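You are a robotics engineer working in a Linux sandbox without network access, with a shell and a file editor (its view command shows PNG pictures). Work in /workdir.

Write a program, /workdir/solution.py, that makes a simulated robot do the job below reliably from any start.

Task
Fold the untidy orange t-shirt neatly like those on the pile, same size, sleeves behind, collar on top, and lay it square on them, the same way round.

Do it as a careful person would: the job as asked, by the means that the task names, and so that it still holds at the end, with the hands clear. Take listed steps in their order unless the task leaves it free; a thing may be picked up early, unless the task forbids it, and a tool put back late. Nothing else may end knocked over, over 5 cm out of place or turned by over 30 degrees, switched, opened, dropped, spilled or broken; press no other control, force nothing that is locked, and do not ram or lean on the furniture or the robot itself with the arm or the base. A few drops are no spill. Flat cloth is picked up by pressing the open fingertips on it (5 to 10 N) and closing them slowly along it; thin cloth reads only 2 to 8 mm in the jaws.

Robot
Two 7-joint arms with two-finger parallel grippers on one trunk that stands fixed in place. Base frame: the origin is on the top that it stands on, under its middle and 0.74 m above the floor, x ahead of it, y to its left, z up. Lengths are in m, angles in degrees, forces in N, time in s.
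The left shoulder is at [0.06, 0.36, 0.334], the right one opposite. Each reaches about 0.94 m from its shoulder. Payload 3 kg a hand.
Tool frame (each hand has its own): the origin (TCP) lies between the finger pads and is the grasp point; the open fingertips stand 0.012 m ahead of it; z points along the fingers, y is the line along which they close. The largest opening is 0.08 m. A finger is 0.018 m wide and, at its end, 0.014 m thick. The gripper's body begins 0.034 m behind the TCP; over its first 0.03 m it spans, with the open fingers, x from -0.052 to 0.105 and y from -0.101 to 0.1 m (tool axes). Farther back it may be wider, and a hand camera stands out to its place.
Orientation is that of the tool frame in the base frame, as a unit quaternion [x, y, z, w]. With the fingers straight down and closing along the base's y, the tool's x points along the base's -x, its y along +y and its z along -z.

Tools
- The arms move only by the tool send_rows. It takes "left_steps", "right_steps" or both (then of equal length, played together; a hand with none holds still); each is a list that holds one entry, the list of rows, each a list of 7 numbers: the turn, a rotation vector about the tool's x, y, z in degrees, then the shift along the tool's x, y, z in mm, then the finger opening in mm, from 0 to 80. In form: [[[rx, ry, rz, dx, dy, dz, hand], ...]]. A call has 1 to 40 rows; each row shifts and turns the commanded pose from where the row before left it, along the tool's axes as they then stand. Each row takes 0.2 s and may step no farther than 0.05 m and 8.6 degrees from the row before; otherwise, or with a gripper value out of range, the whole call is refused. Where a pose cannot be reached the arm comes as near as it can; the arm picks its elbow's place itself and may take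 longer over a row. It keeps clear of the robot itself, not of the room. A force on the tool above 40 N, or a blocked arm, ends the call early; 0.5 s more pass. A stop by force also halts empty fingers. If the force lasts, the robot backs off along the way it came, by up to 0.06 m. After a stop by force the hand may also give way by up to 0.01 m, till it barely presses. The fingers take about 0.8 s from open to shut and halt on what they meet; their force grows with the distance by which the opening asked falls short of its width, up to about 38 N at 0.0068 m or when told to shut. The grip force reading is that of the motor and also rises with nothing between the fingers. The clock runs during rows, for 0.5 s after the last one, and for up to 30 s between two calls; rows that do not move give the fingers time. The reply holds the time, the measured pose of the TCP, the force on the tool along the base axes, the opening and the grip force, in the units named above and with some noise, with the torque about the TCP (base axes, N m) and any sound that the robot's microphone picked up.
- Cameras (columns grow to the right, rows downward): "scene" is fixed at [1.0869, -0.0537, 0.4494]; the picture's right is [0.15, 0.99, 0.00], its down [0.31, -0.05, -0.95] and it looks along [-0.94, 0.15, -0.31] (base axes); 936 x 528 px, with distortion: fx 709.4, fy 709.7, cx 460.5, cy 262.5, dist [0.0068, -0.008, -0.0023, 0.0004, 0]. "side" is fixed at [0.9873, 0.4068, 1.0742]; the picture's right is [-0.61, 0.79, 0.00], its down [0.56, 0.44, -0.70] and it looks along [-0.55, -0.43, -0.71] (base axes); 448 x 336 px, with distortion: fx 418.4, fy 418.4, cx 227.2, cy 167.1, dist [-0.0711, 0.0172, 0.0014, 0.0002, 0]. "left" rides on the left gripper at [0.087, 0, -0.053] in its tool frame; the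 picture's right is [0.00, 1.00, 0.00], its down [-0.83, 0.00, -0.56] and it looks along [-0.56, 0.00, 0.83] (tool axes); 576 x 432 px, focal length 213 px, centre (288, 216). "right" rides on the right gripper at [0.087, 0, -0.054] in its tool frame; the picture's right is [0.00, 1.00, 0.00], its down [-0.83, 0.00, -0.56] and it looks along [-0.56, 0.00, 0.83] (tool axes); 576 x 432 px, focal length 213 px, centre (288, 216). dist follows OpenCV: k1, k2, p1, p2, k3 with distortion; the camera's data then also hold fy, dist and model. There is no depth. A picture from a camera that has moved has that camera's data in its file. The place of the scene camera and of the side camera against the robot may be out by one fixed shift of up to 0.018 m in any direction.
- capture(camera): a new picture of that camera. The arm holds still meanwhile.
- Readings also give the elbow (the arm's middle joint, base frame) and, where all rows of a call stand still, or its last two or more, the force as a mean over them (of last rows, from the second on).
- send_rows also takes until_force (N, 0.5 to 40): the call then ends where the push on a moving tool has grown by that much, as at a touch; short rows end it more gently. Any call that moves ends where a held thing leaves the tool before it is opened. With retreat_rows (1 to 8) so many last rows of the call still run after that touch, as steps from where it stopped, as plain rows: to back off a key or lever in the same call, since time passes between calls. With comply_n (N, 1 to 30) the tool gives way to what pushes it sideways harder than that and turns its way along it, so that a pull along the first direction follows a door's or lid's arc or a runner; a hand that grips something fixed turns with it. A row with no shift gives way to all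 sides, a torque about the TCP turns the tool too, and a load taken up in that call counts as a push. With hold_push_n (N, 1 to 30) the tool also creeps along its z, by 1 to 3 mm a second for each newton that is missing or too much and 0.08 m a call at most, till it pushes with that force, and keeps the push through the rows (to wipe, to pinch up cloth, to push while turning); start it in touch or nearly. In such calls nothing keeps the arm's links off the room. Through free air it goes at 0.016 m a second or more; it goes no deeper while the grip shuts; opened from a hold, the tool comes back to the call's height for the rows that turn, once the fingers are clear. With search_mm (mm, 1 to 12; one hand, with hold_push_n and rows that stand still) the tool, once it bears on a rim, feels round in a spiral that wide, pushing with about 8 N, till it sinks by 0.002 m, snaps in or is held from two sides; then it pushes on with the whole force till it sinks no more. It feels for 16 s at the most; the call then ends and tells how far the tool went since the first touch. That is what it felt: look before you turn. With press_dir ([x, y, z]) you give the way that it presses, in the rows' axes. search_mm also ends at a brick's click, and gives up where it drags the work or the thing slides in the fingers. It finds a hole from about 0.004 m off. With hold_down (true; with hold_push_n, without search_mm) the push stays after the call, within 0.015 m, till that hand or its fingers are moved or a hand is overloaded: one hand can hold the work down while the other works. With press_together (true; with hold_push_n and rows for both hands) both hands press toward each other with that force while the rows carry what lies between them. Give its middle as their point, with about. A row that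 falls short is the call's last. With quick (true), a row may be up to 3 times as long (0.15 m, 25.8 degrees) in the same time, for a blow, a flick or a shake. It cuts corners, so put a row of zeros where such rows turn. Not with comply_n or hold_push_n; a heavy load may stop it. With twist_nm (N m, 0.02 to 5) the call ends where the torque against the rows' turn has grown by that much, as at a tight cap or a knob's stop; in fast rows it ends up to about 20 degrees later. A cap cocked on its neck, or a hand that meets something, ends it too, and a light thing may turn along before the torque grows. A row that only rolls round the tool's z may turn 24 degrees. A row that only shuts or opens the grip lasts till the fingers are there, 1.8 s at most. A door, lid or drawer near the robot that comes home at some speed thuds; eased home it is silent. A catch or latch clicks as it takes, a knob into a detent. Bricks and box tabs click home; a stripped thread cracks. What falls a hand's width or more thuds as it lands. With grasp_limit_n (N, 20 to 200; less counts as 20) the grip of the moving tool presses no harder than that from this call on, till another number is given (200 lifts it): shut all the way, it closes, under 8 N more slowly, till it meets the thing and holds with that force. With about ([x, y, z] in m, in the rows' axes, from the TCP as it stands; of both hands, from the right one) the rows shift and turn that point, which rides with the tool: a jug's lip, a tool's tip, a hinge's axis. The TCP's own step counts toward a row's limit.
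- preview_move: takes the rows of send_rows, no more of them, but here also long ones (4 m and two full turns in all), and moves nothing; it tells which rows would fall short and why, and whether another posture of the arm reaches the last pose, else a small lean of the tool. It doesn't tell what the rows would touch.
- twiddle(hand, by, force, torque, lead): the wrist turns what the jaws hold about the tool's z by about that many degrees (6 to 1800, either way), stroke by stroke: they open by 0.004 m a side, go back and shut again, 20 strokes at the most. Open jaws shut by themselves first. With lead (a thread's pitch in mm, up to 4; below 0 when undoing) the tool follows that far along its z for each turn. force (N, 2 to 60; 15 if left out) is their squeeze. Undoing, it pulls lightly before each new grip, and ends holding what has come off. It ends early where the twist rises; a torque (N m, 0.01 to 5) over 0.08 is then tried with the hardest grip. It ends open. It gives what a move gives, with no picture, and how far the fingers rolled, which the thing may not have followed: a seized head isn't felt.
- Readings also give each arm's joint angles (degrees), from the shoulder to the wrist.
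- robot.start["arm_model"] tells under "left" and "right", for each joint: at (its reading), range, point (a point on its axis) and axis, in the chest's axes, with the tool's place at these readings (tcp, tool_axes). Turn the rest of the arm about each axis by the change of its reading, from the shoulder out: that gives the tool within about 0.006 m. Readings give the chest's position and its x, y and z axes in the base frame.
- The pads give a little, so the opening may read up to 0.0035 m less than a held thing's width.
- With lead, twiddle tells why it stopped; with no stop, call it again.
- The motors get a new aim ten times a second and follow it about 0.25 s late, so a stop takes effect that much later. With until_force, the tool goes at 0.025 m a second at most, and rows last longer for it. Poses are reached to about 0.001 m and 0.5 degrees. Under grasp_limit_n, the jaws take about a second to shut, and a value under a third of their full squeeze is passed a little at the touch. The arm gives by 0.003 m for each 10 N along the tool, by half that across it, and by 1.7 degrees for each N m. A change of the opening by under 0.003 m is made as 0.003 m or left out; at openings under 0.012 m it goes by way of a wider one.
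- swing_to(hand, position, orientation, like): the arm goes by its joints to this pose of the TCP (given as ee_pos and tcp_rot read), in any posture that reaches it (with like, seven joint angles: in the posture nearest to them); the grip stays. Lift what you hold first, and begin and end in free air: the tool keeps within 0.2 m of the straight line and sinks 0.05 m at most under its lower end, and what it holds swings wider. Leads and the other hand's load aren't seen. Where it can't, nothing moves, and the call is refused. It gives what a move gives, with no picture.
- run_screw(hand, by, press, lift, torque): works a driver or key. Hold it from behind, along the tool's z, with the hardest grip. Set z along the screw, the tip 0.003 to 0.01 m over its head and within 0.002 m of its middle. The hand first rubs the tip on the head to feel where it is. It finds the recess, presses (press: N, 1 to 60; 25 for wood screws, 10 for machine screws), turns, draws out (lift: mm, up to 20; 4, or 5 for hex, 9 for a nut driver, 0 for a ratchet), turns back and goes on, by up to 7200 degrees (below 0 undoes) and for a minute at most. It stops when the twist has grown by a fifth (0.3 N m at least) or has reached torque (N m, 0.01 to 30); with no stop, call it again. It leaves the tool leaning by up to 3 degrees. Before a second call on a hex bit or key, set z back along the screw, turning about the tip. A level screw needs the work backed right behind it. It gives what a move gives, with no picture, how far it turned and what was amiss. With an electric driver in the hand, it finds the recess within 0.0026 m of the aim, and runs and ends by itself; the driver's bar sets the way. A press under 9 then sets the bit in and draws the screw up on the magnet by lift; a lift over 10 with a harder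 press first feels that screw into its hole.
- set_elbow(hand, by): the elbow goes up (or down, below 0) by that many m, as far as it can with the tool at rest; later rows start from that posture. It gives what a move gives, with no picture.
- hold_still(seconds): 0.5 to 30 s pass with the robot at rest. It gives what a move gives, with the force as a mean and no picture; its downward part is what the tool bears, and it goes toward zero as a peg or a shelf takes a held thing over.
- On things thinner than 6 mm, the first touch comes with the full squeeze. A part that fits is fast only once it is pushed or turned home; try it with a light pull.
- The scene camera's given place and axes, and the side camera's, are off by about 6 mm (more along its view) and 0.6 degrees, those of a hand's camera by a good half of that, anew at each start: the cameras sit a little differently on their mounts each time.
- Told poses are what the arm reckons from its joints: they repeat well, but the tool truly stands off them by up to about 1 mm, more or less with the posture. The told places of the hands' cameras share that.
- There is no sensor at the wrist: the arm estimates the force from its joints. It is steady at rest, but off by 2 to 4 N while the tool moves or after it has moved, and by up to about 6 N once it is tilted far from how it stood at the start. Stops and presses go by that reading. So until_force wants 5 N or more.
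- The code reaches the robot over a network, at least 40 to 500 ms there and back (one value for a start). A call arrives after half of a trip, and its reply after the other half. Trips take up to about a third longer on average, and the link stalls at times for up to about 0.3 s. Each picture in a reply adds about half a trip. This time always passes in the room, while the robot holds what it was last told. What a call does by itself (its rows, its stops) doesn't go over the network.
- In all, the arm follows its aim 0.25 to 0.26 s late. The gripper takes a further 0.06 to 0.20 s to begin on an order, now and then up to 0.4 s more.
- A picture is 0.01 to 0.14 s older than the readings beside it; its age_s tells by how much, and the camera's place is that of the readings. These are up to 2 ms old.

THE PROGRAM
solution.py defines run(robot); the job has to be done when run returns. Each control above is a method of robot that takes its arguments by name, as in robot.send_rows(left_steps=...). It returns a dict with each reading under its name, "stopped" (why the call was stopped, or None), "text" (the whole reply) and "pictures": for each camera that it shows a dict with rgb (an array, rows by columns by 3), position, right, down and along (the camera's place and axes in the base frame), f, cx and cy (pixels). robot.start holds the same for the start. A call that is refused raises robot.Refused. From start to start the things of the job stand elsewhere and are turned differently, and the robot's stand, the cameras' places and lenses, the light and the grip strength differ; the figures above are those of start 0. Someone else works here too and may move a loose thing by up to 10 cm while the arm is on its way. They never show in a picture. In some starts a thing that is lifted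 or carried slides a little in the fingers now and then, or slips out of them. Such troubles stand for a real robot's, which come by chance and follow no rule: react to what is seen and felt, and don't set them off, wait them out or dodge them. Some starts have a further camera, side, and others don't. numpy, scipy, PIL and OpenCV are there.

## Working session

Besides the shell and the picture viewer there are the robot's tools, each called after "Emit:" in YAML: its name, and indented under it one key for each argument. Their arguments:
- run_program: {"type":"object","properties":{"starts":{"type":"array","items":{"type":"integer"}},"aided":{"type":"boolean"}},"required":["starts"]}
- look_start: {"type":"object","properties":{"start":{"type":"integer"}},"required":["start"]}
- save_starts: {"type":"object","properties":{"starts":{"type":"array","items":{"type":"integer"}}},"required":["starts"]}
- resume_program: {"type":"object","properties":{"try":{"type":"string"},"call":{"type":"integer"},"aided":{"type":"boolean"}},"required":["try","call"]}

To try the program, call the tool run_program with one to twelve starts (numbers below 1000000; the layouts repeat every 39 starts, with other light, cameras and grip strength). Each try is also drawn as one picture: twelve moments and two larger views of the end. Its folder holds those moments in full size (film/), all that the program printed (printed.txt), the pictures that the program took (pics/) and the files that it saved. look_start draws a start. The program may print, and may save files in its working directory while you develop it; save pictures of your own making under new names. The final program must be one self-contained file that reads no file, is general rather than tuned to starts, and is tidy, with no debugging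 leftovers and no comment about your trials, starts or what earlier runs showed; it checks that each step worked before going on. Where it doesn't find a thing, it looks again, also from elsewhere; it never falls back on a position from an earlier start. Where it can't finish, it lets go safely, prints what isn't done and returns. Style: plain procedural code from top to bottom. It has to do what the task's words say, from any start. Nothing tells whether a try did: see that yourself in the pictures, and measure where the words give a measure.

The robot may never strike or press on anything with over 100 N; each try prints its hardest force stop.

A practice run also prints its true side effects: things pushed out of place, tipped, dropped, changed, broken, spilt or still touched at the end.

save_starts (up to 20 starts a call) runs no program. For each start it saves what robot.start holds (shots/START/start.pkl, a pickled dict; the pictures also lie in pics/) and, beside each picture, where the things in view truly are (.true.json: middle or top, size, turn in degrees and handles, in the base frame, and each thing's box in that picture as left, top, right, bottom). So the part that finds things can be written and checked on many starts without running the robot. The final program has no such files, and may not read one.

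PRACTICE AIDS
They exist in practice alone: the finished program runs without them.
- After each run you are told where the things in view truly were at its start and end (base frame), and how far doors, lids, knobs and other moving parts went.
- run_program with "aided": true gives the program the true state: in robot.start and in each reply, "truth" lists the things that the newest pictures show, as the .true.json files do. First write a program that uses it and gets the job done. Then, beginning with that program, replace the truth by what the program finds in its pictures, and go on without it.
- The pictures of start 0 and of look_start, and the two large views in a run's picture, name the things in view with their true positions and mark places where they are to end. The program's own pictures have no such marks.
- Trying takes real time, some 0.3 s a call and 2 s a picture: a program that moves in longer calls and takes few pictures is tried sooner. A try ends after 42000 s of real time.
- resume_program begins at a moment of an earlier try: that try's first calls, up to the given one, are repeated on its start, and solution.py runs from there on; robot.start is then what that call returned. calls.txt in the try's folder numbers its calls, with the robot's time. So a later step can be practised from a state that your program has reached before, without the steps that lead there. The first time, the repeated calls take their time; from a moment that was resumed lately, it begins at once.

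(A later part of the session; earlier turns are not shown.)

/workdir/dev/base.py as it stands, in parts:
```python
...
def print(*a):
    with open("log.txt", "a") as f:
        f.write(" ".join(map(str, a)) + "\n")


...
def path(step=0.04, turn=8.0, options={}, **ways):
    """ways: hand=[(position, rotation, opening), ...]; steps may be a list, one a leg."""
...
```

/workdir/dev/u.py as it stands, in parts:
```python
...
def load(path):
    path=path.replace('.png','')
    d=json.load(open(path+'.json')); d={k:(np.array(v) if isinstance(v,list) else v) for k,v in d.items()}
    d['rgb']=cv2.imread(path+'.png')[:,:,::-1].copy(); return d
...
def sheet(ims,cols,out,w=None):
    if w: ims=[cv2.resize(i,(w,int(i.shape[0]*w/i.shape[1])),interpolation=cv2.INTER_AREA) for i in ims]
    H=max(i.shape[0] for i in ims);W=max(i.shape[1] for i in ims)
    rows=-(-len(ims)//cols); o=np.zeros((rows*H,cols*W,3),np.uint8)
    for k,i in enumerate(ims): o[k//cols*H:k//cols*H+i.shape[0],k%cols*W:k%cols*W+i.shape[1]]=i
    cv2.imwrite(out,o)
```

View /workdir/v/a.png

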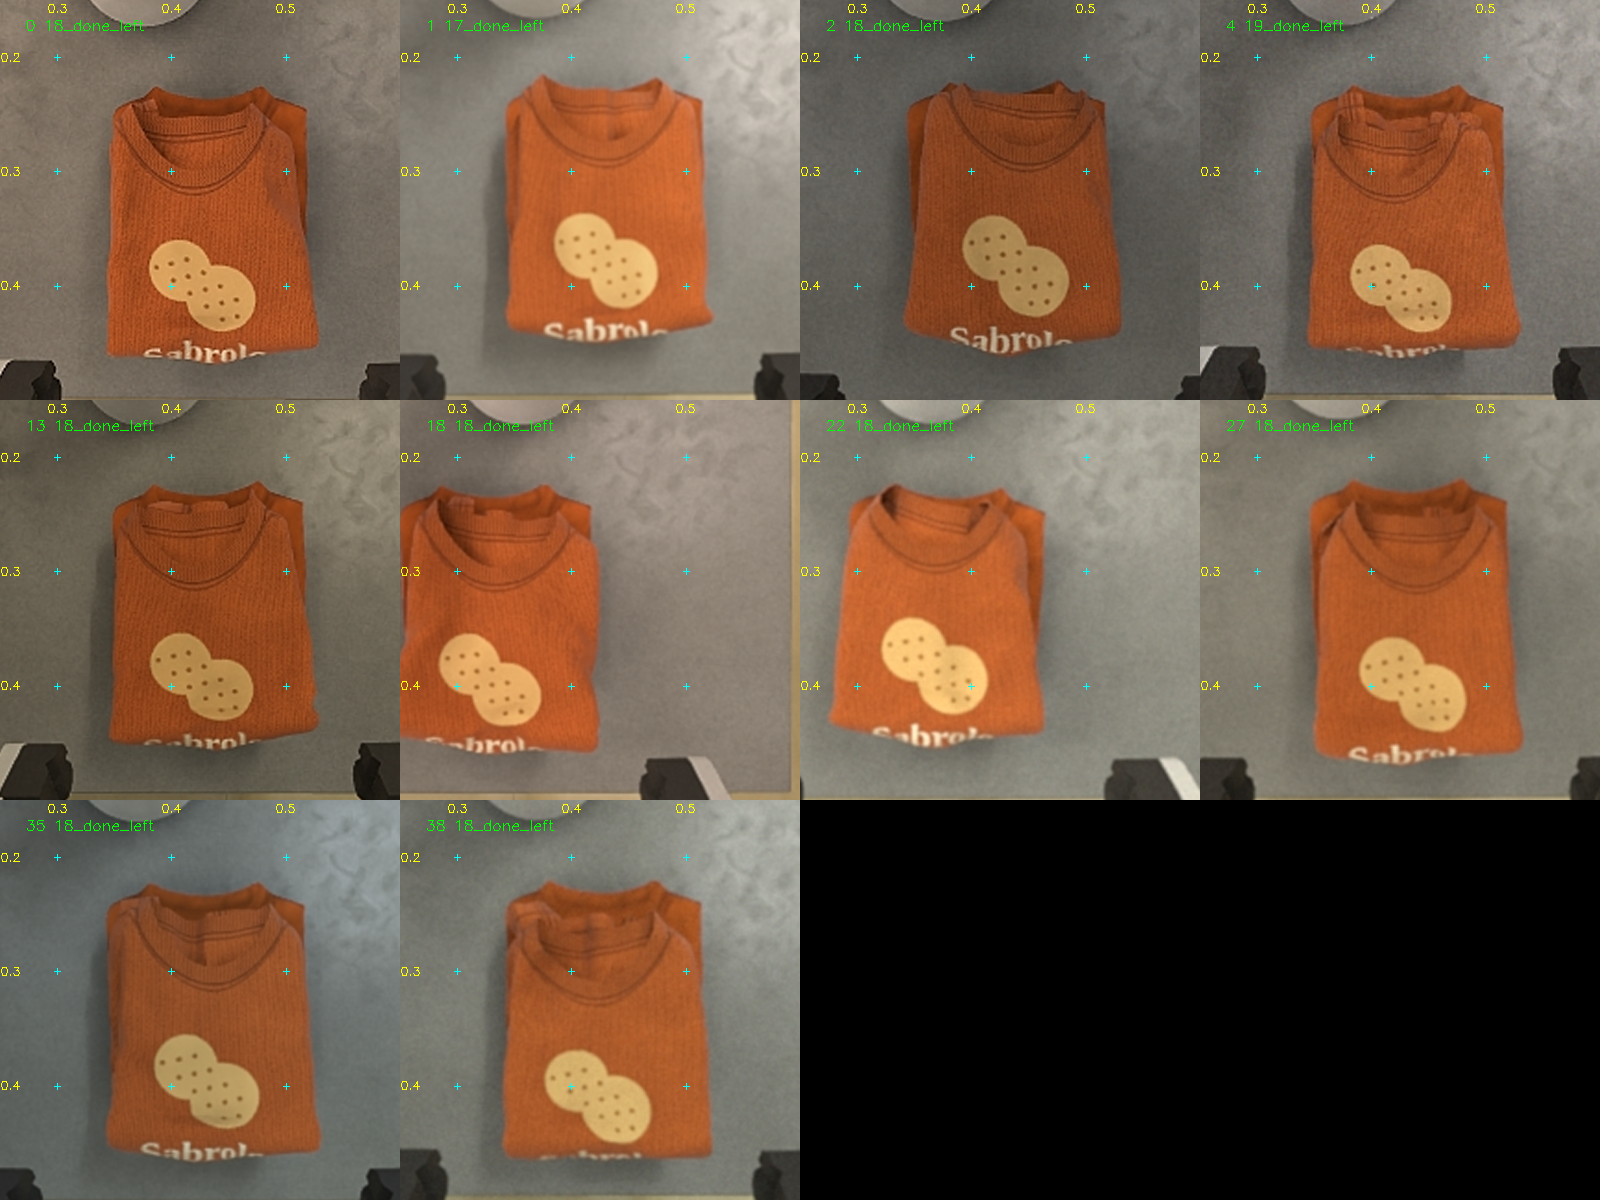

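```bash
cd /workdir; for k in 1 2 22; do echo == $k; grep -E 'truth|^(flat|half|strip|packet|final)' runs/013_start$k/log.txt | cut -c1-260; done; python3 - <<'E'
import json
d=json.load(open('/workdir/runs/013_start1/s01_survey_left.json'))
for t in d['truth']: print(t)
E
python3 dev/s.py 013 1,2,22,27 'inner_left' 2 700
```

```text
== 1
    truth {'centre': [0.314, -0.012, 0.006], 'top_z': 0.021, 'own_corners': [[0.293, -0.071, 0.013], [0.231, 0.245, 0.013], [0.293, -0.032, 0.017], [0.395, -0.023, 0.021]], 'lies_open': 0.6, 'neck': [0.266, -0.193, 0.002]}
    truth {'centre': [0.345, -0.006, 0.003], 'top_z': 0.019, 'own_corners': [[0.125, -0.166, 0.008], [0.118, 0.15, 0.01], [0.453, 0.231, 0.009], [0.457, -0.248, 0.011]], 'lies_open': 1.0, 'neck': [0.544, -0.003, -0.003]}
flat [0.1176, -0.013] 1.75 w 0.319 l 0.4392 False [0.3228, 0.254] [0.334, 0.2439]
    truth {'centre': [0.34, 0.021, 0.004], 'top_z': 0.021, 'own_corners': [[0.123, -0.048, 0.016], [0.113, 0.147, 0.009], [0.449, 0.228, 0.008], [0.439, 0.058, 0.021]], 'lies_open': 0.75, 'neck': [0.542, -0.01, -0.001]}
half [0.1134, 0.0175] 1.25 3.2098 w 0.2507 rough 0.0036
    truth {'centre': [0.338, -0.006, 0.007], 'top_z': 0.027, 'own_corners': [[0.119, -0.043, 0.016], [0.121, 0.003, 0.022], [0.452, -0.04, 0.027], [0.433, 0.046, 0.017]], 'lies_open': 0.52, 'neck': [0.538, -0.006, 0.0]}
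strip [0.1104, -0.0159] 2.5 w 0.1788 l 0.44 out 0.0024 [[-86, 88], [-89, 88], [-90, 91], [-90, 91], [-90, 90], [-88, 88], [-88, 88], [-87, 88], [-84, 85]]
    truth {'centre': [0.433, 0.0, 0.012], 'top_z': 0.037, 'own_corners': [[0.553, -0.033, -0.031], [0.536, 0.06, 0.004], [0.45, -0.037, 0.016], [0.42, 0.051, 0.015]], 'lies_open': 0.27, 'neck': [0.526, 0.003, 0.002]}
packet [0.3455, -0.0071] 4.5 w 0.1808 l 0.211 out 0.0021 [[-91, 91], [-90, 91], [-89, 90], [-87, 90]]
    truth {'centre': [0.212, 0.432, 0.228], 'top_z': 0.32, 'own_corners': [[0.211, 0.392, 0.091], [0.215, 0.443, 0.107], [0.193, 0.392, 0.218], [0.2, 0.481, 0.225]], 'lies_open': 0.09, 'neck': [0.193, 0.424, 0.13]}
    truth {'centre': [0.352, 0.431, 0.08], 'top_z': 0.107, 'own_corners': [[0.235, 0.374, 0.077], [0.251, 0.45, 0.089], [0.34, 0.394, 0.078], [0.342, 0.487, 0.082]], 'lies_open': 0.24, 'neck': [0.24, 0.433, 0.099]}
final 0.0762 s -0.0161 -0.0056 t -0.0006 -0.0029 mark [0.0505, 0.0002]
== 2
    truth {'centre': [0.229, -0.015, 0.006], 'top_z': 0.021, 'own_corners': [[0.19, -0.063, 0.013], [0.24, 0.255, 0.013], [0.203, -0.027, 0.017], [0.302, -0.053, 0.021]], 'lies_open': 0.6, 'neck': [0.122, -0.169, 0.002]}
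    truth {'centre': [0.34, 0.008, 0.003], 'top_z': 0.026, 'own_corners': [[0.127, -0.16, 0.01], [0.109, 0.156, 0.007], [0.441, 0.205, 0.021], [0.473, -0.167, 0.024]], 'lies_open': 0.95, 'neck': [0.538, 0.02, 0.0]}
flat [0.1135, -0.0078] 2.75 w 0.3183 l 0.4388 False [0.3569, 0.2096] [0.3424, 0.2196]
    truth {'centre': [0.339, 0.007, 0.003], 'top_z': 0.016, 'own_corners': [[0.126, -0.16, 0.01], [0.109, 0.156, 0.007], [0.426, 0.258, 0.002], [0.465, -0.233, 0.008]], 'lies_open': 1.0, 'neck': [0.537, 0.021, 0.001]}
flat [0.1131, -0.0078] 2.75 w 0.3186 l 0.4383 False [0.3313, 0.2503] [0.3126, 0.2571]
    truth {'centre': [0.336, 0.033, 0.004], 'top_z': 0.028, 'own_corners': [[0.122, -0.043, 0.023], [0.104, 0.151, 0.006], [0.428, 0.253, 0.002], [0.442, 0.064, 0.021]], 'lies_open': 0.77, 'neck': [0.537, 0.015, 0.001]}
half [0.1099, 0.0226] 2.5 3.658 w 0.2487 rough 0.003
    truth {'centre': [0.336, 0.004, 0.007], 'top_z': 0.028, 'own_corners': [[0.119, -0.041, 0.023], [0.112, 0.009, 0.015], [0.438, -0.035, 0.027], [0.438, 0.055, 0.019]], 'lies_open': 0.52, 'neck': [0.536, 0.02, 0.001]}
strip [0.1061, -0.0105] 3.5 w 0.18 l 0.4421 out 0.0025 [[-90, 87], [-90, 90], [-90, 91], [-91, 91], [-91, 90], [-89, 89], [-88, 88], [-88, 89], [-86, 86]]
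    truth {'centre': [0.425, 0.007, 0.012], 'top_z': 0.031, 'own_corners': [[0.548, -0.037, -0.004], [0.542, 0.041, -0.016], [0.43, -0.044, 0.02], [0.426, 0.054, 0.015]], 'lies_open': 0.27, 'neck': [0.521, 0.015, 0.002]}
packet [0.3349, 0.002] 1.75 w 0.1841 l 0.2152 out 0.0012 [[-91, 92], [-93, 92], [-90, 91], [-86, 91]]
    truth {'centre': [0.213, 0.43, 0.232], 'top_z': 0.326, 'own_corners': [[0.25, 0.411, 0.09], [0.204, 0.448, 0.104], [0.215, 0.377, 0.234], [0.207, 0.477, 0.226]], 'lies_open': 0.1, 'neck': [0.191, 0.432, 0.124]}
    truth {'centre': [0.351, 0.435, 0.081], 'top_z': 0.106, 'own_corners': [[0.242, 0.406, 0.088], [0.233, 0.481, 0.082], [0.351, 0.378, 0.075], [0.343, 0.484, 0.084]], 'lies_open': 0.24, 'neck': [0.238, 0.444, 0.092]}
final 0.0762 s -0.0232 -0.009 t -0.0048 0.0009 mark [0.0501, -0.0055]
== 22
    truth {'centre': [0.275, -0.073, 0.006], 'top_z': 0.021, 'own_corners': [[0.265, -0.134, 0.013], [0.148, 0.166, 0.013], [0.258, -0.096, 0.017], [0.357, -0.069, 0.021]], 'lies_open': 0.6, 'neck': [0.261, -0.26, 0.002]}
    truth {'centre': [0.342, 0.002, 0.004], 'top_z': 0.027, 'own_corners': [[0.123, -0.162, 0.008], [0.124, 0.149, 0.021], [0.458, 0.178, 0.02], [0.467, -0.149, 0.025]], 'lies_open': 0.94, 'neck': [0.54, 0.01, 0.0]}
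flat [0.117, -0.009] 1.75 w 0.3129 l 0.4339 False [0.3601, 0.1971] [0.3447, 0.2146]
    truth {'centre': [0.338, 0.002, 0.003], 'top_z': 0.026, 'own_corners': [[0.121, -0.163, 0.007], [0.122, 0.149, 0.02], [0.431, 0.255, 0.004], [0.462, -0.242, 0.008]], 'lies_open': 0.98, 'neck': [0.532, 0.012, 0.002]}
flat [0.1166, -0.0082] 1.75 w 0.3166 l 0.4293 False [0.3299, 0.252] [0.3145, 0.2587]
    truth {'centre': [0.336, 0.029, 0.004], 'top_z': 0.026, 'own_corners': [[0.12, -0.04, 0.012], [0.112, 0.147, 0.012], [0.432, 0.25, 0.004], [0.442, 0.062, 0.019]], 'lies_open': 0.74, 'neck': [0.533, 0.007, 0.002]}
half [0.1137, 0.0228] 1.5 2.761 w 0.248 rough 0.003
    truth {'centre': [0.334, 0.0, 0.007], 'top_z': 0.025, 'own_corners': [[0.115, -0.037, 0.012], [0.124, 0.009, 0.015], [0.44, -0.046, 0.023], [0.44, 0.047, 0.019]], 'lies_open': 0.52, 'neck': [0.532, 0.006, 0.002]}
strip [0.1096, -0.0092] 2.25 w 0.1793 l 0.4337 out 0.0024 [[-88, 86], [-89, 90], [-89, 89], [-91, 89], [-91, 90], [-89, 90], [-89, 89], [-88, 88], [-86, 77]]
    truth {'centre': [0.425, 0.001, 0.012], 'top_z': 0.037, 'own_corners': [[0.56, -0.036, -0.011], [0.545, 0.042, 0.004], [0.43, -0.048, 0.02], [0.428, 0.044, 0.015]], 'lies_open': 0.27, 'neck': [0.516, -0.002, 0.002]}
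packet [0.3385, -0.0022] 2.0 w 0.1808 l 0.2133 out 0.0031 [[-93, 91], [-90, 90], [-91, 90], [-90, 84]]
    truth {'centre': [0.22, 0.376, 0.226], 'top_z': 0.32, 'own_corners': [[0.247, 0.348, 0.084], [0.234, 0.388, 0.097], [0.222, 0.335, 0.225], [0.219, 0.423, 0.223]], 'lies_open': 0.1, 'neck': [0.184, 0.387, 0.133]}
    truth {'centre': [0.354, 0.366, 0.082], 'top_z': 0.114, 'own_corners': [[0.254, 0.335, 0.093], [0.254, 0.386, 0.089], [0.35, 0.316, 0.072], [0.349, 0.422, 0.082]], 'lies_open': 0.22, 'neck': [0.256, 0.384, 0.111]}
final 0.0762 s -0.0108 -0.0101 t -0.0014 0.0052 mark [0.0498, 0.0055]
{'name': 'orange t-shirt', 'centre': [0.314, -0.012, 0.006], 'corners': [[0.24, 0.247, 0.008], [0.179, 0.062, 0.01], [0.313, -0.224, 0.004], [0.49, -0.054, 0.011]], 'top_z': 0.021, 'own_corners': [[0.293, -0.071, 0.013], [0.231, 0.245, 0.013], [0.293, -0.032, 0.017], [0.395, -0.023, 0.021]], 'lies_open': 0.6, 'neck': [0.266, -0.193, 0.002]}
{'name': 'folded orange t-shirt', 'centre': [0.323, 0.432, 0.052], 'size': [0.189, 0.229, 0.021], 'yaw': 90.0, 'tilt': 0, 'foot_top_z': [0.042, 0.062]}
{'name': 'folded orange t-shirt', 'centre': [0.31, 0.433, 0.031], 'size': [0.189, 0.229, 0.021], 'yaw': 91.0, 'tilt': 0, 'foot_top_z': [0.018, 0.043]}
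{'name': 'folded orange t-shirt', 'centre': [0.319, 0.43, 0.01], 'size': [0.189, 0.229, 0.021], 'yaw': 89.0, 'tilt': 0, 'foot_top_z': [-0.002, 0.022]}
4
```

View /workdir/v/a.png

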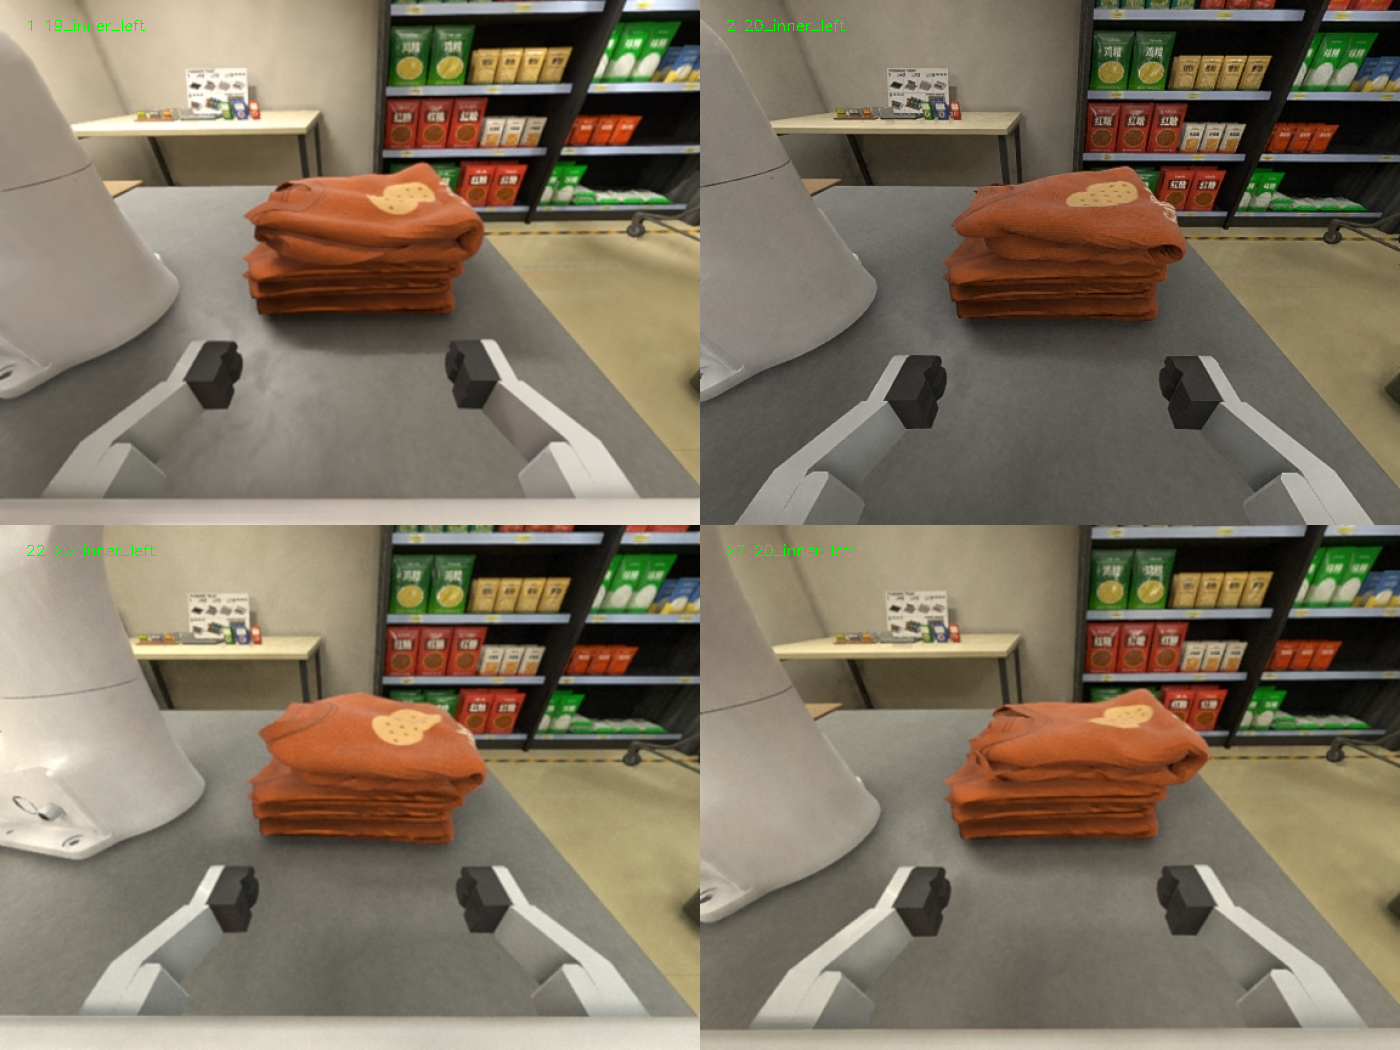

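```bash
cd /workdir; for k in 0 1 2 4 13 16 18 22 27 35 38; do echo == $k; grep -A8 -m1 '^hem error' runs/013_start$k/log.txt | grep -E '^(hem|    r)' | cut -c1-130; done; cat runs/013_start1/calls.txt | cut -c1-100 | tail -45
```

```text
== 0
hem error u,n [[2.0, -0.4], [1.9, 1.7]]
    r [0.291, -0.0431, 0.0163] e [0.4, 0.5, 2.3] F [0.0, -2.2, 6.4] w 0.0339 0.0 [44, 21, 5, 154, -20, 5, -29]
    r [0.2911, -0.042, 0.0162] e [0.5, 1.6, 2.2] F [1.8, -0.8, 6.1] w 0.0064 4.1 [45, 21, 4, 154, -20, 5, -28]
== 1
hem error u,n [[3.2, -2.1], [3.1, -0.7]]
    r [0.3017, -0.0498, 0.0168] e [0.5, 1.1, 2.8] F [-3.2, -1.7, 8.5] w 0.0341 0.0 [43, 21, 5, 154, -19, 5, -36]
    r [0.3025, -0.0492, 0.017] e [1.3, 1.7, 3.0] F [-0.4, -0.1, 6.2] w 0.0055 5.3 [43, 21, 5, 153, -19, 5, -36]
== 2
hem error u,n [[-0.7, -0.5], [-0.7, -0.1]]
    r [0.2057, -0.0507, 0.0163] e [0.1, 0.3, 2.3] F [-2.1, -2.4, 5.8] w 0.034 0.1 [58, 19, -1, 161, -32, 0, 6]
    r [0.2059, -0.0505, 0.0164] e [0.3, 0.5, 2.4] F [-0.3, -0.7, 4.3] w 0.0037 24.0 [59, 19, -2, 161, -32, -1, 6]
== 4
hem error u,n [[1.4, -2.3], [1.2, 0.5]]
    r [0.3088, -0.0801, 0.0163] e [0.5, 0.5, 2.3] F [-0.7, 1.7, 8.3] w 0.0339 0.0 [40, 20, 4, 157, -20, 3, -39]
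    r [0.3088, -0.0801, 0.0162] e [0.5, 0.5, 2.2] F [1.5, 2.5, 8.1] w 0.0039 21.0 [40, 20, 4, 157, -20, 3, -40]
== 13
hem error u,n [[-1.7, 0.4], [-1.4, -1.6]]
    r [0.1935, -0.0534, 0.0162] e [-0.1, 0.0, 2.2] F [-2.0, -2.1, 5.6] w 0.034 0.1 [59, 18, -1, 162, -36, -1, 18]
    r [0.1936, -0.0529, 0.0162] e [-0.0, 0.5, 2.2] F [-1.8, -0.2, 5.5] w 0.0036 29.8 [60, 19, -2, 162, -37, -1, 19]
== 16
hem error u,n [[-2.1, 3.7], [-2.6, 0.5]]
    r [0.2222, 0.0112, 0.0165] e [0.4, 0.9, 2.5] F [-1.6, -2.7, 5.8] w 0.0336 0.1 [58, 22, 4, 152, -16, 6, -9]
    r [0.2224, 0.0117, 0.0172] e [0.6, 1.4, 3.2] F [0.1, 0.0, 4.5] w 0.0037 39.3 [58, 22, 4, 152, -16, 6, -9]
== 18
hem error u,n [[1.1, -1.6], [1.4, -1.4]]
    r [0.2993, -0.1586, 0.0161] e [0.8, 0.1, 2.1] F [-0.7, -0.2, 10.4] w 0.0335 0.1 [41, 17, -4, 167, -14, -5, -60]
    r [0.2988, -0.159, 0.0166] e [0.3, -0.3, 2.2] F [-0.5, 0.4, 6.7] w 0.0047 7.9 [42, 17, -5, 167, -14, -5, -60]
== 22
hem error u,n [[-1.6, 0.2], [-1.8, -1.5]]
    r [0.2735, -0.1164, 0.0161] e [0.2, -0.0, 2.1] F [-1.7, 1.1, 7.2] w 0.034 0.0 [48, 18, -5, 165, -21, -3, -49]
    r [0.2738, -0.1159, 0.0162] e [0.5, 0.5, 2.2] F [0.1, 2.4, 6.5] w 0.0046 8.8 [47, 18, -4, 165, -21, -3, -49]
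== 27
hem error u,n [[-0.2, 1.9], [0.2, 1.4]]
    r [0.2632, -0.0357, 0.0165] e [0.3, 0.5, 2.5] F [1.5, -1.7, 7.9] w 0.0345 0.0 [49, 21, 4, 155, -23, 4, -34]
    r [0.2637, -0.0348, 0.0164] e [0.8, 1.4, 2.4] F [2.2, 2.5, 9.5] w 0.0059 7.0 [48, 21, 4, 155, -23, 4, -34]
== 35
hem error u,n [[0.3, 1.5], [0.3, 1.1]]
    r [0.2159, -0.0441, 0.0166] e [0.3, -0.1, 2.6] F [-1.5, -0.6, 7.8] w 0.0338 0.2 [57, 19, 1, 160, -25, 1, -26]
    r [0.2159, -0.044, 0.0168] e [0.3, -0.0, 2.8] F [-0.5, 0.5, 8.3] w 0.0061 3.9 [57, 19, 1, 160, -24, 1, -26]
== 38
hem error u,n [[-1.4, 1.3], [-1.2, -0.7]]
    r [0.1957, -0.0308, 0.0162] e [0.1, -0.8, 2.2] F [0.3, -1.5, 10.1] w 0.0334 0.1 [57, 20, 3, 159, -32, 2, 6]
    r [0.1959, -0.0298, 0.0164] e [0.3, 0.2, 2.1] F [1.7, 0.5, 6.8] w 0.0029 32.3 [57, 20, 3, 159, -33, 2, 6]
33 68.5 s send_rows
34 68.6 s capture
35 72.4 s send_rows
36 72.6 s preview_move
37 75.2 s send_rows
38 75.4 s capture
39 76.6 s send_rows
40 78.0 s send_rows
41 80.5 s send_rows
42 83.5 s send_rows
43 86.0 s send_rows
44 88.6 s send_rows
45 92.2 s send_rows
46 92.3 s capture
47 95.3 s send_rows
48 95.5 s preview_move
49 97.1 s send_rows
50 97.3 s capture
51 98.9 s send_rows
52 100.4 s send_rows
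53 101.8 s send_rows
54 106.8 s send_rows
55 109.1 s send_rows
56 112.5 s send_rows
57 112.7 s capture
58 115.7 s send_rows
59 115.9 s capture
60 118.7 s send_rows
61 118.8 s preview_move
62 120.3 s send_rows
63 120.5 s capture
64 121.7 s send_rows
65 123.4 s send_rows
66 129.0 s send_rows
67 135.5 s send_rows
68 135.6 s capture
69 140.5 s send_rows
70 143.8 s send_rows
71 146.8 s send_rows
72 147.0 s capture
73 147.3 s capture
74 149.7 s send_rows
75 154.0 s send_rows
76 154.2 s capture
77 155.9 s send_rows
```

```bash
cd /workdir; ls keep/013_start16/film; python3 - <<'E'
import cv2,glob,sys
sys.path.insert(0,'dev')
from u import *
fs=sorted(glob.glob('keep/013_start16/film/*'))
ims=[cv2.imread(f) for f in fs[4:12]]
sheet(ims,2,'v/a.png',800)
E
```

```text
00_0s.png
01_7s.png
02_7s.png
03_12s.png
04_17s.png
05_17s.png
06_24s.png
07_24s.png
08_33s.png
09_41s.png
10_41s.png
11_41s.png
```

View /workdir/v/a.png

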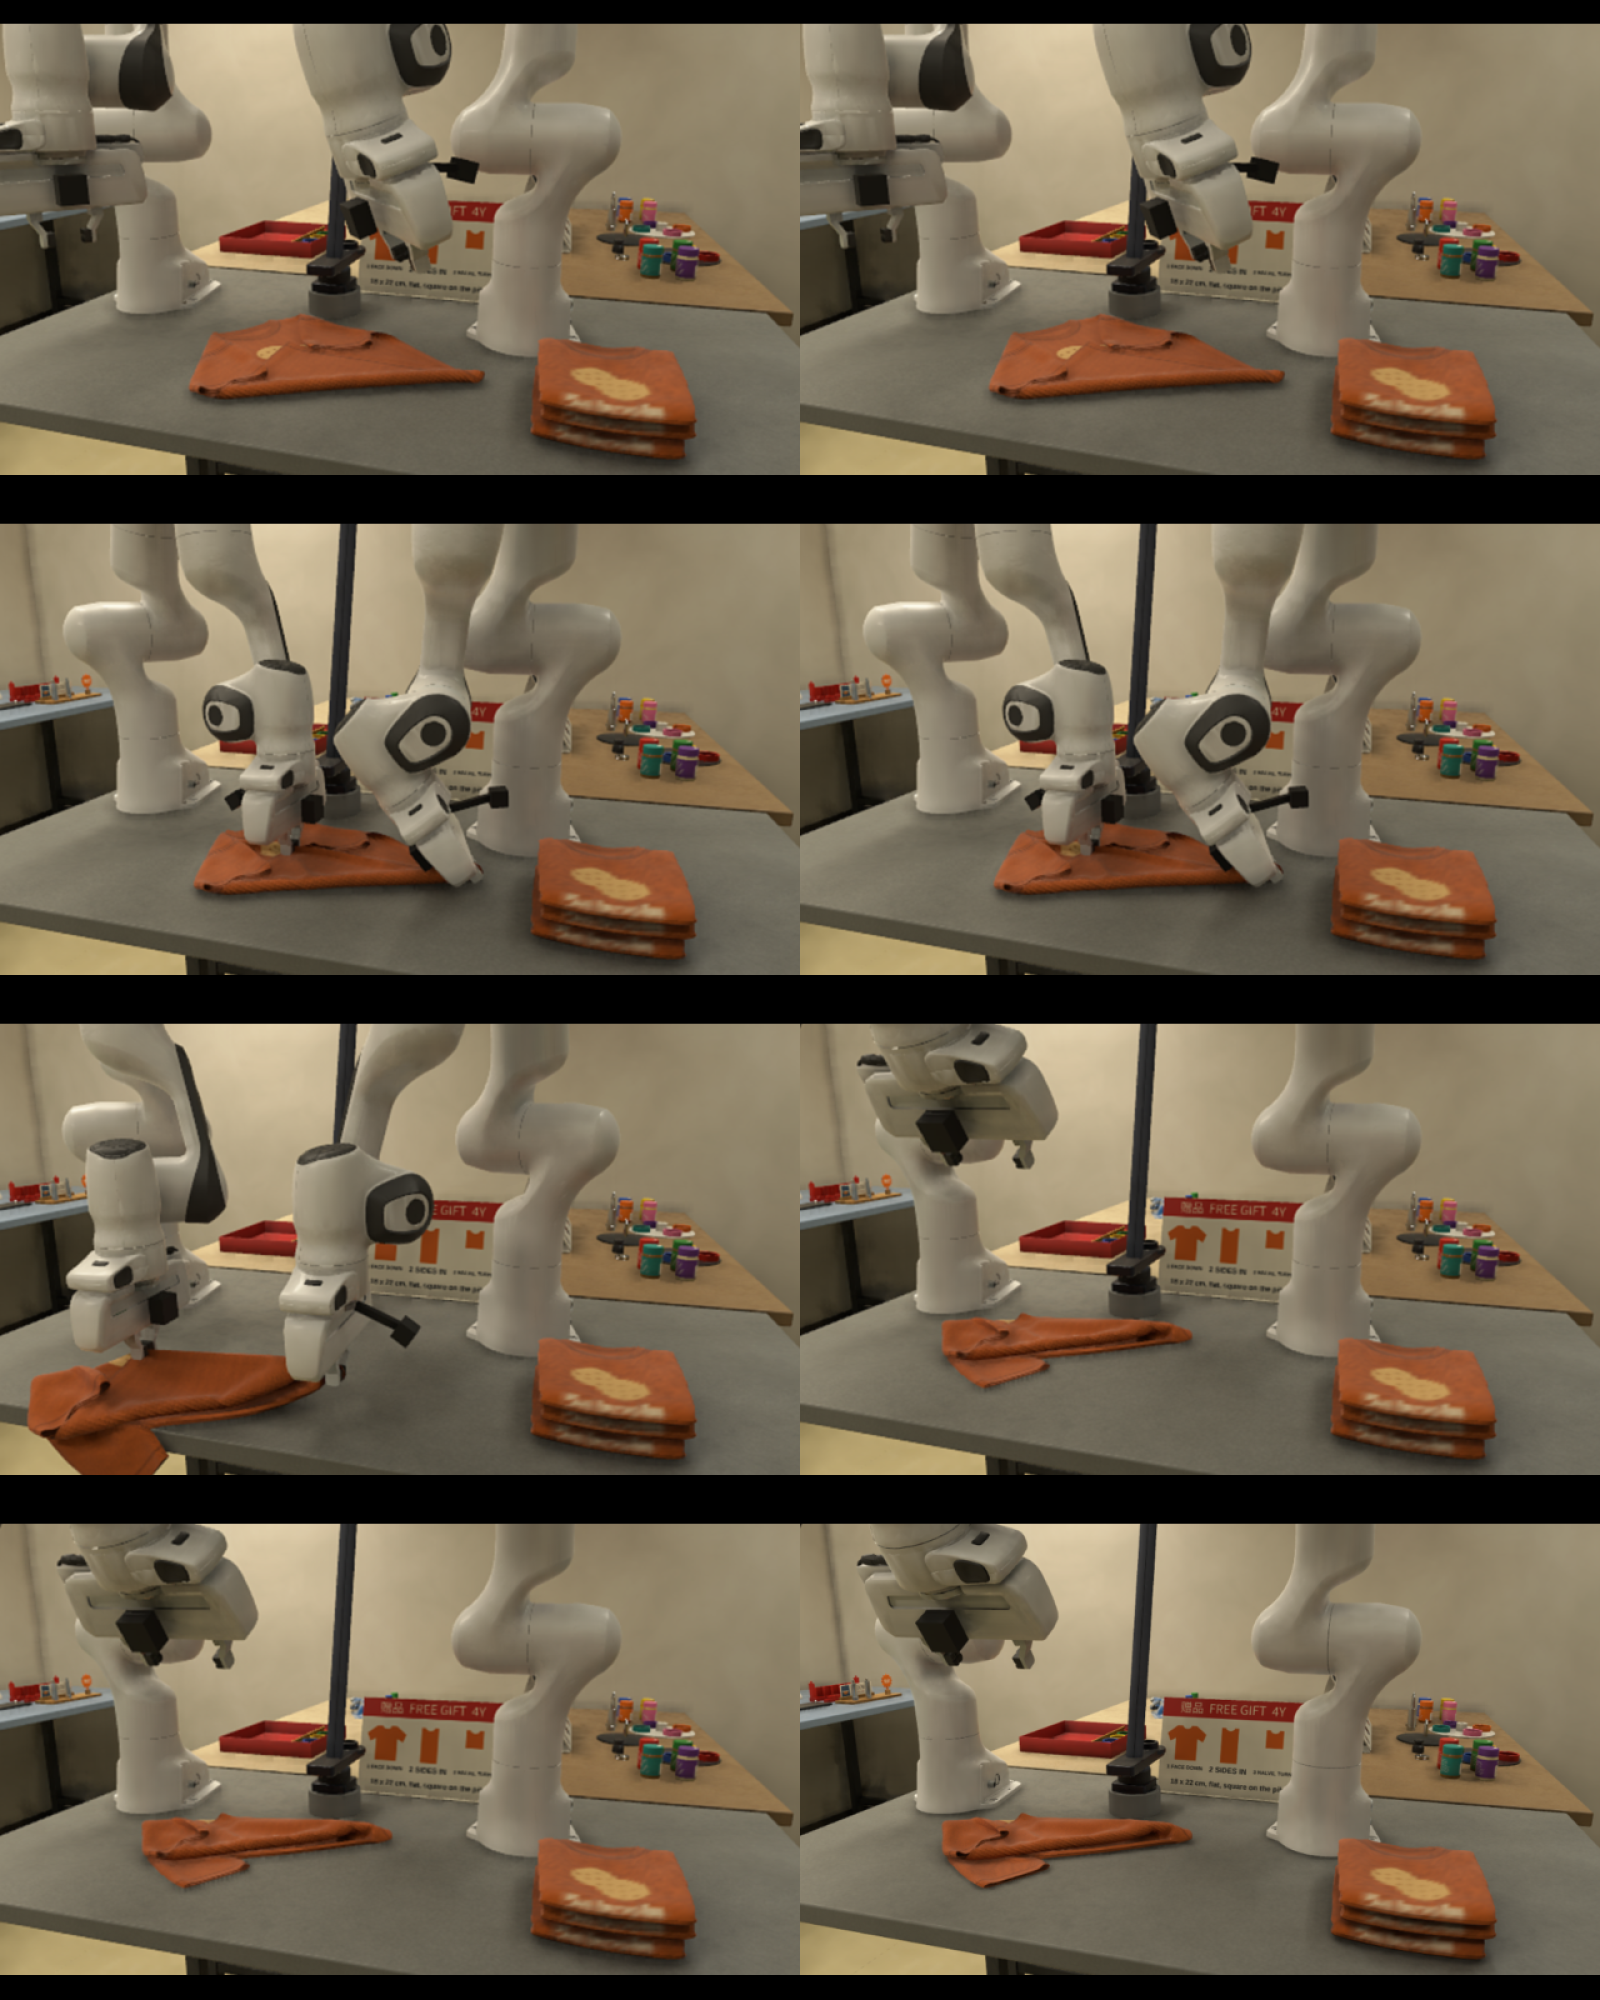

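```bash
cd /workdir; python3 - <<'E'
import pickle
s=pickle.load(open('shots/21/start.pkl','rb'))
for h in ('left','right'):
    m=s['arm_model'][h]
    print(h, m if not isinstance(m,dict) else {k:v for k,v in m.items()})
E
cut -c1-330 runs/013_start21/log.txt | tail -32
```

```text
left {'at': [-19.79, -19.15, -0.71, 137.62, -0.16, 61.5, -20.32], 'range': [[-164.0, 164.0], [-99.0, 99.0], [-164.0, 164.0], [6.0, 174.0], [-164.0, 164.0], [-33.0, 179.0], [-209.0, 119.0]], 'point': [[0.06, 0.36, 0.0], [0.06, 0.36, 0.0], [-0.0375, 0.3249, 0.2985], [0.0354, 0.3523, 0.3256], [0.3887, 0.4836, 0.2151], [0.3887, 0.4836, 0.2151], [0.4713, 0.5141, 0.1081]], 'axis': [[0.0, 0.0, -1.0], [-0.3386, 0.9409, 0.0], [0.3087, 0.1111, -0.9447], [-0.3496, 0.9369, -0.0041], [-0.8242, -0.3055, 0.4768], [-0.3484, 0.9374, -0.0016], [-0.001, 0.0013, 1.0]], 'slides': [False, False, False, False, False, False, False], 'tcp': [0.4714, 0.514, 0.0081], 'tool_axes': [[-1.0, -0.0012, -0.001], [-0.0012, 1.0, -0.0013], [0.001, -0.0013, -1.0]]}
right {'at': [40.98, 12.16, -9.2, 116.07, 2.45, 51.95, 30.46], 'range': [[-164.0, 164.0], [-99.0, 99.0], [-164.0, 164.0], [6.0, 174.0], [-164.0, 164.0], [-33.0, 179.0], [-209.0, 119.0]], 'point': [[0.06, -0.36, 0.0], [0.06, -0.36, 0.0], [0.1103, -0.3163, 0.3089], [0.179, -0.2741, 0.2918], [0.4816, -0.0919, 0.12], [0.4816, -0.0919, 0.12], [0.5574, -0.0473, 0.013]], 'axis': [[0.0, 0.0, 1.0], [-0.6558, 0.7549, 0.0], [0.1591, 0.1382, 0.9775], [-0.5294, 0.8477, -0.0337], [0.6786, 0.3993, -0.6164], [-0.5071, 0.8619, 0.0], [-0.0001, 0.0, -1.0]], 'slides': [False, False, False, False, False, False, False], 'tcp': [0.5574, -0.0473, -0.087], 'tool_axes': [[-1.0, -0.0003, 0.0001], [-0.0003, 1.0, 0.0], [-0.0001, 0.0, -1.0]]}
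21 {'narrow': 0.125, 'stroke': [(0.006, 0.003, 50), (0.004, 0.002, 50)], 'side': (0.008, 36, 0.0012, 0.8, 0), 'hem_s': 0.04, 'bend': (0.004, 0.004), 'less': -0.002, 'halve': (0.012, 40, 0.002, 0.02), 'crease': 0.034, 'last': (0.02, 60, 0.004, -6), 'lay': (45, 0.21, 0.204, 0.005, 0.044)}
    truth {'centre': [0.225, 0.024, 0.006], 'top_z': 0.021, 'own_corners': [[0.222, -0.038, 0.013], [0.073, 0.247, 0.013], [0.211, -0.001, 0.017], [0.306, 0.037, 0.021]], 'lies_open': 0.6, 'neck': [0.231, -0.163, 0.002]}
mount [0.0007, -0.0021, 0.0041, -0.0007, -0.0012, 0.0016, 0.315, 0.4801, 0.0566] 1.0258 4
pile [0.3815, 0.4835] -178.8854 w 0.179 l 0.2155 z 0.0566 mark [0.0674, 0.0014]
edge 0.478 lane 0.0
untidy 0.0871 [0.0828, 0.2463] -60.0892 0.4733
hem error u,n [[0.5, 1.5], [0.7, -0.3]]
preview left hand would fall short: row 8, 9, 10, 11 (row 8: the arm would meet the robot's body; short by 0.004 m and 0.0 degrees; no clear posture reaches the last pose from here; it does with the tool turned by [13.0, 7.0, 0.0] degrees about the base axes)
preview left hand would fall short: row 8, 9, 10, 11 (row 8: the arm would meet the robot's body; short by 0.004 m and 0.0 degrees; no clear posture reaches the last pose from here; it does with the tool turned by [6.0, 11.0, 8.0] degrees about the base axes)
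preview right hand would fall short: row 8 (row 8: the arm would meet the other arm; short by 0.003 m and 0.0 degrees; another posture of the arm reaches the last pose)
preview left hand would fall short: row 8, 10, 11 (row 8: the arm would meet the robot's body; short by 0.024 m and 2.0 degrees; no clear posture reaches the last pose from here; it does with the tool turned by [3.0, 12.0, 8.0] degrees about the base axes)
preview left hand would fall short: row 8 (row 8: the arm would meet the robot's body; short by 0.024 m and 2.0 degrees; another posture of the arm reaches the last pose)
preview left hand would fall short: row 8, 9 (row 8: the arm would meet the robot's body; short by 0.024 m and 3.0 degrees; another posture of the arm reaches the last pose)
right hand would fall short: row 9 (row 9: the arm would meet the other arm; short by 0.013 m 
preview left hand would fall short: row 8 (row 8: the arm would meet the robot's body; short by 0.034 m and 4.0 degrees; another posture of the arm reaches the last pose)
preview left hand would fall short: row 8 (row 8: the arm would meet the robot's body; short by 0.024 m and 3.0 degrees; another posture of the arm reaches the last pose)
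preview left hand would fall short: row 8 (row 8: the arm would meet the robot's body; short by 0.034 m and 5.0 degrees; another posture of the arm reaches the last pose)
NOT DONE Traceback (most recent call last):
  File "solution.py", line 643, in run
    spread()
    ~~~~~~^^
  File "solution.py", line 434, in spread
    if pinch(choices, attempt < 3):
       ~~~~~^^^^^^^^^^^^^^^^^^^^^^
  File "solution.py", line 327, in pinch
    raise Trouble("the cloth is out of reach")
<run_path>.Trouble: the cloth is out of reach
```

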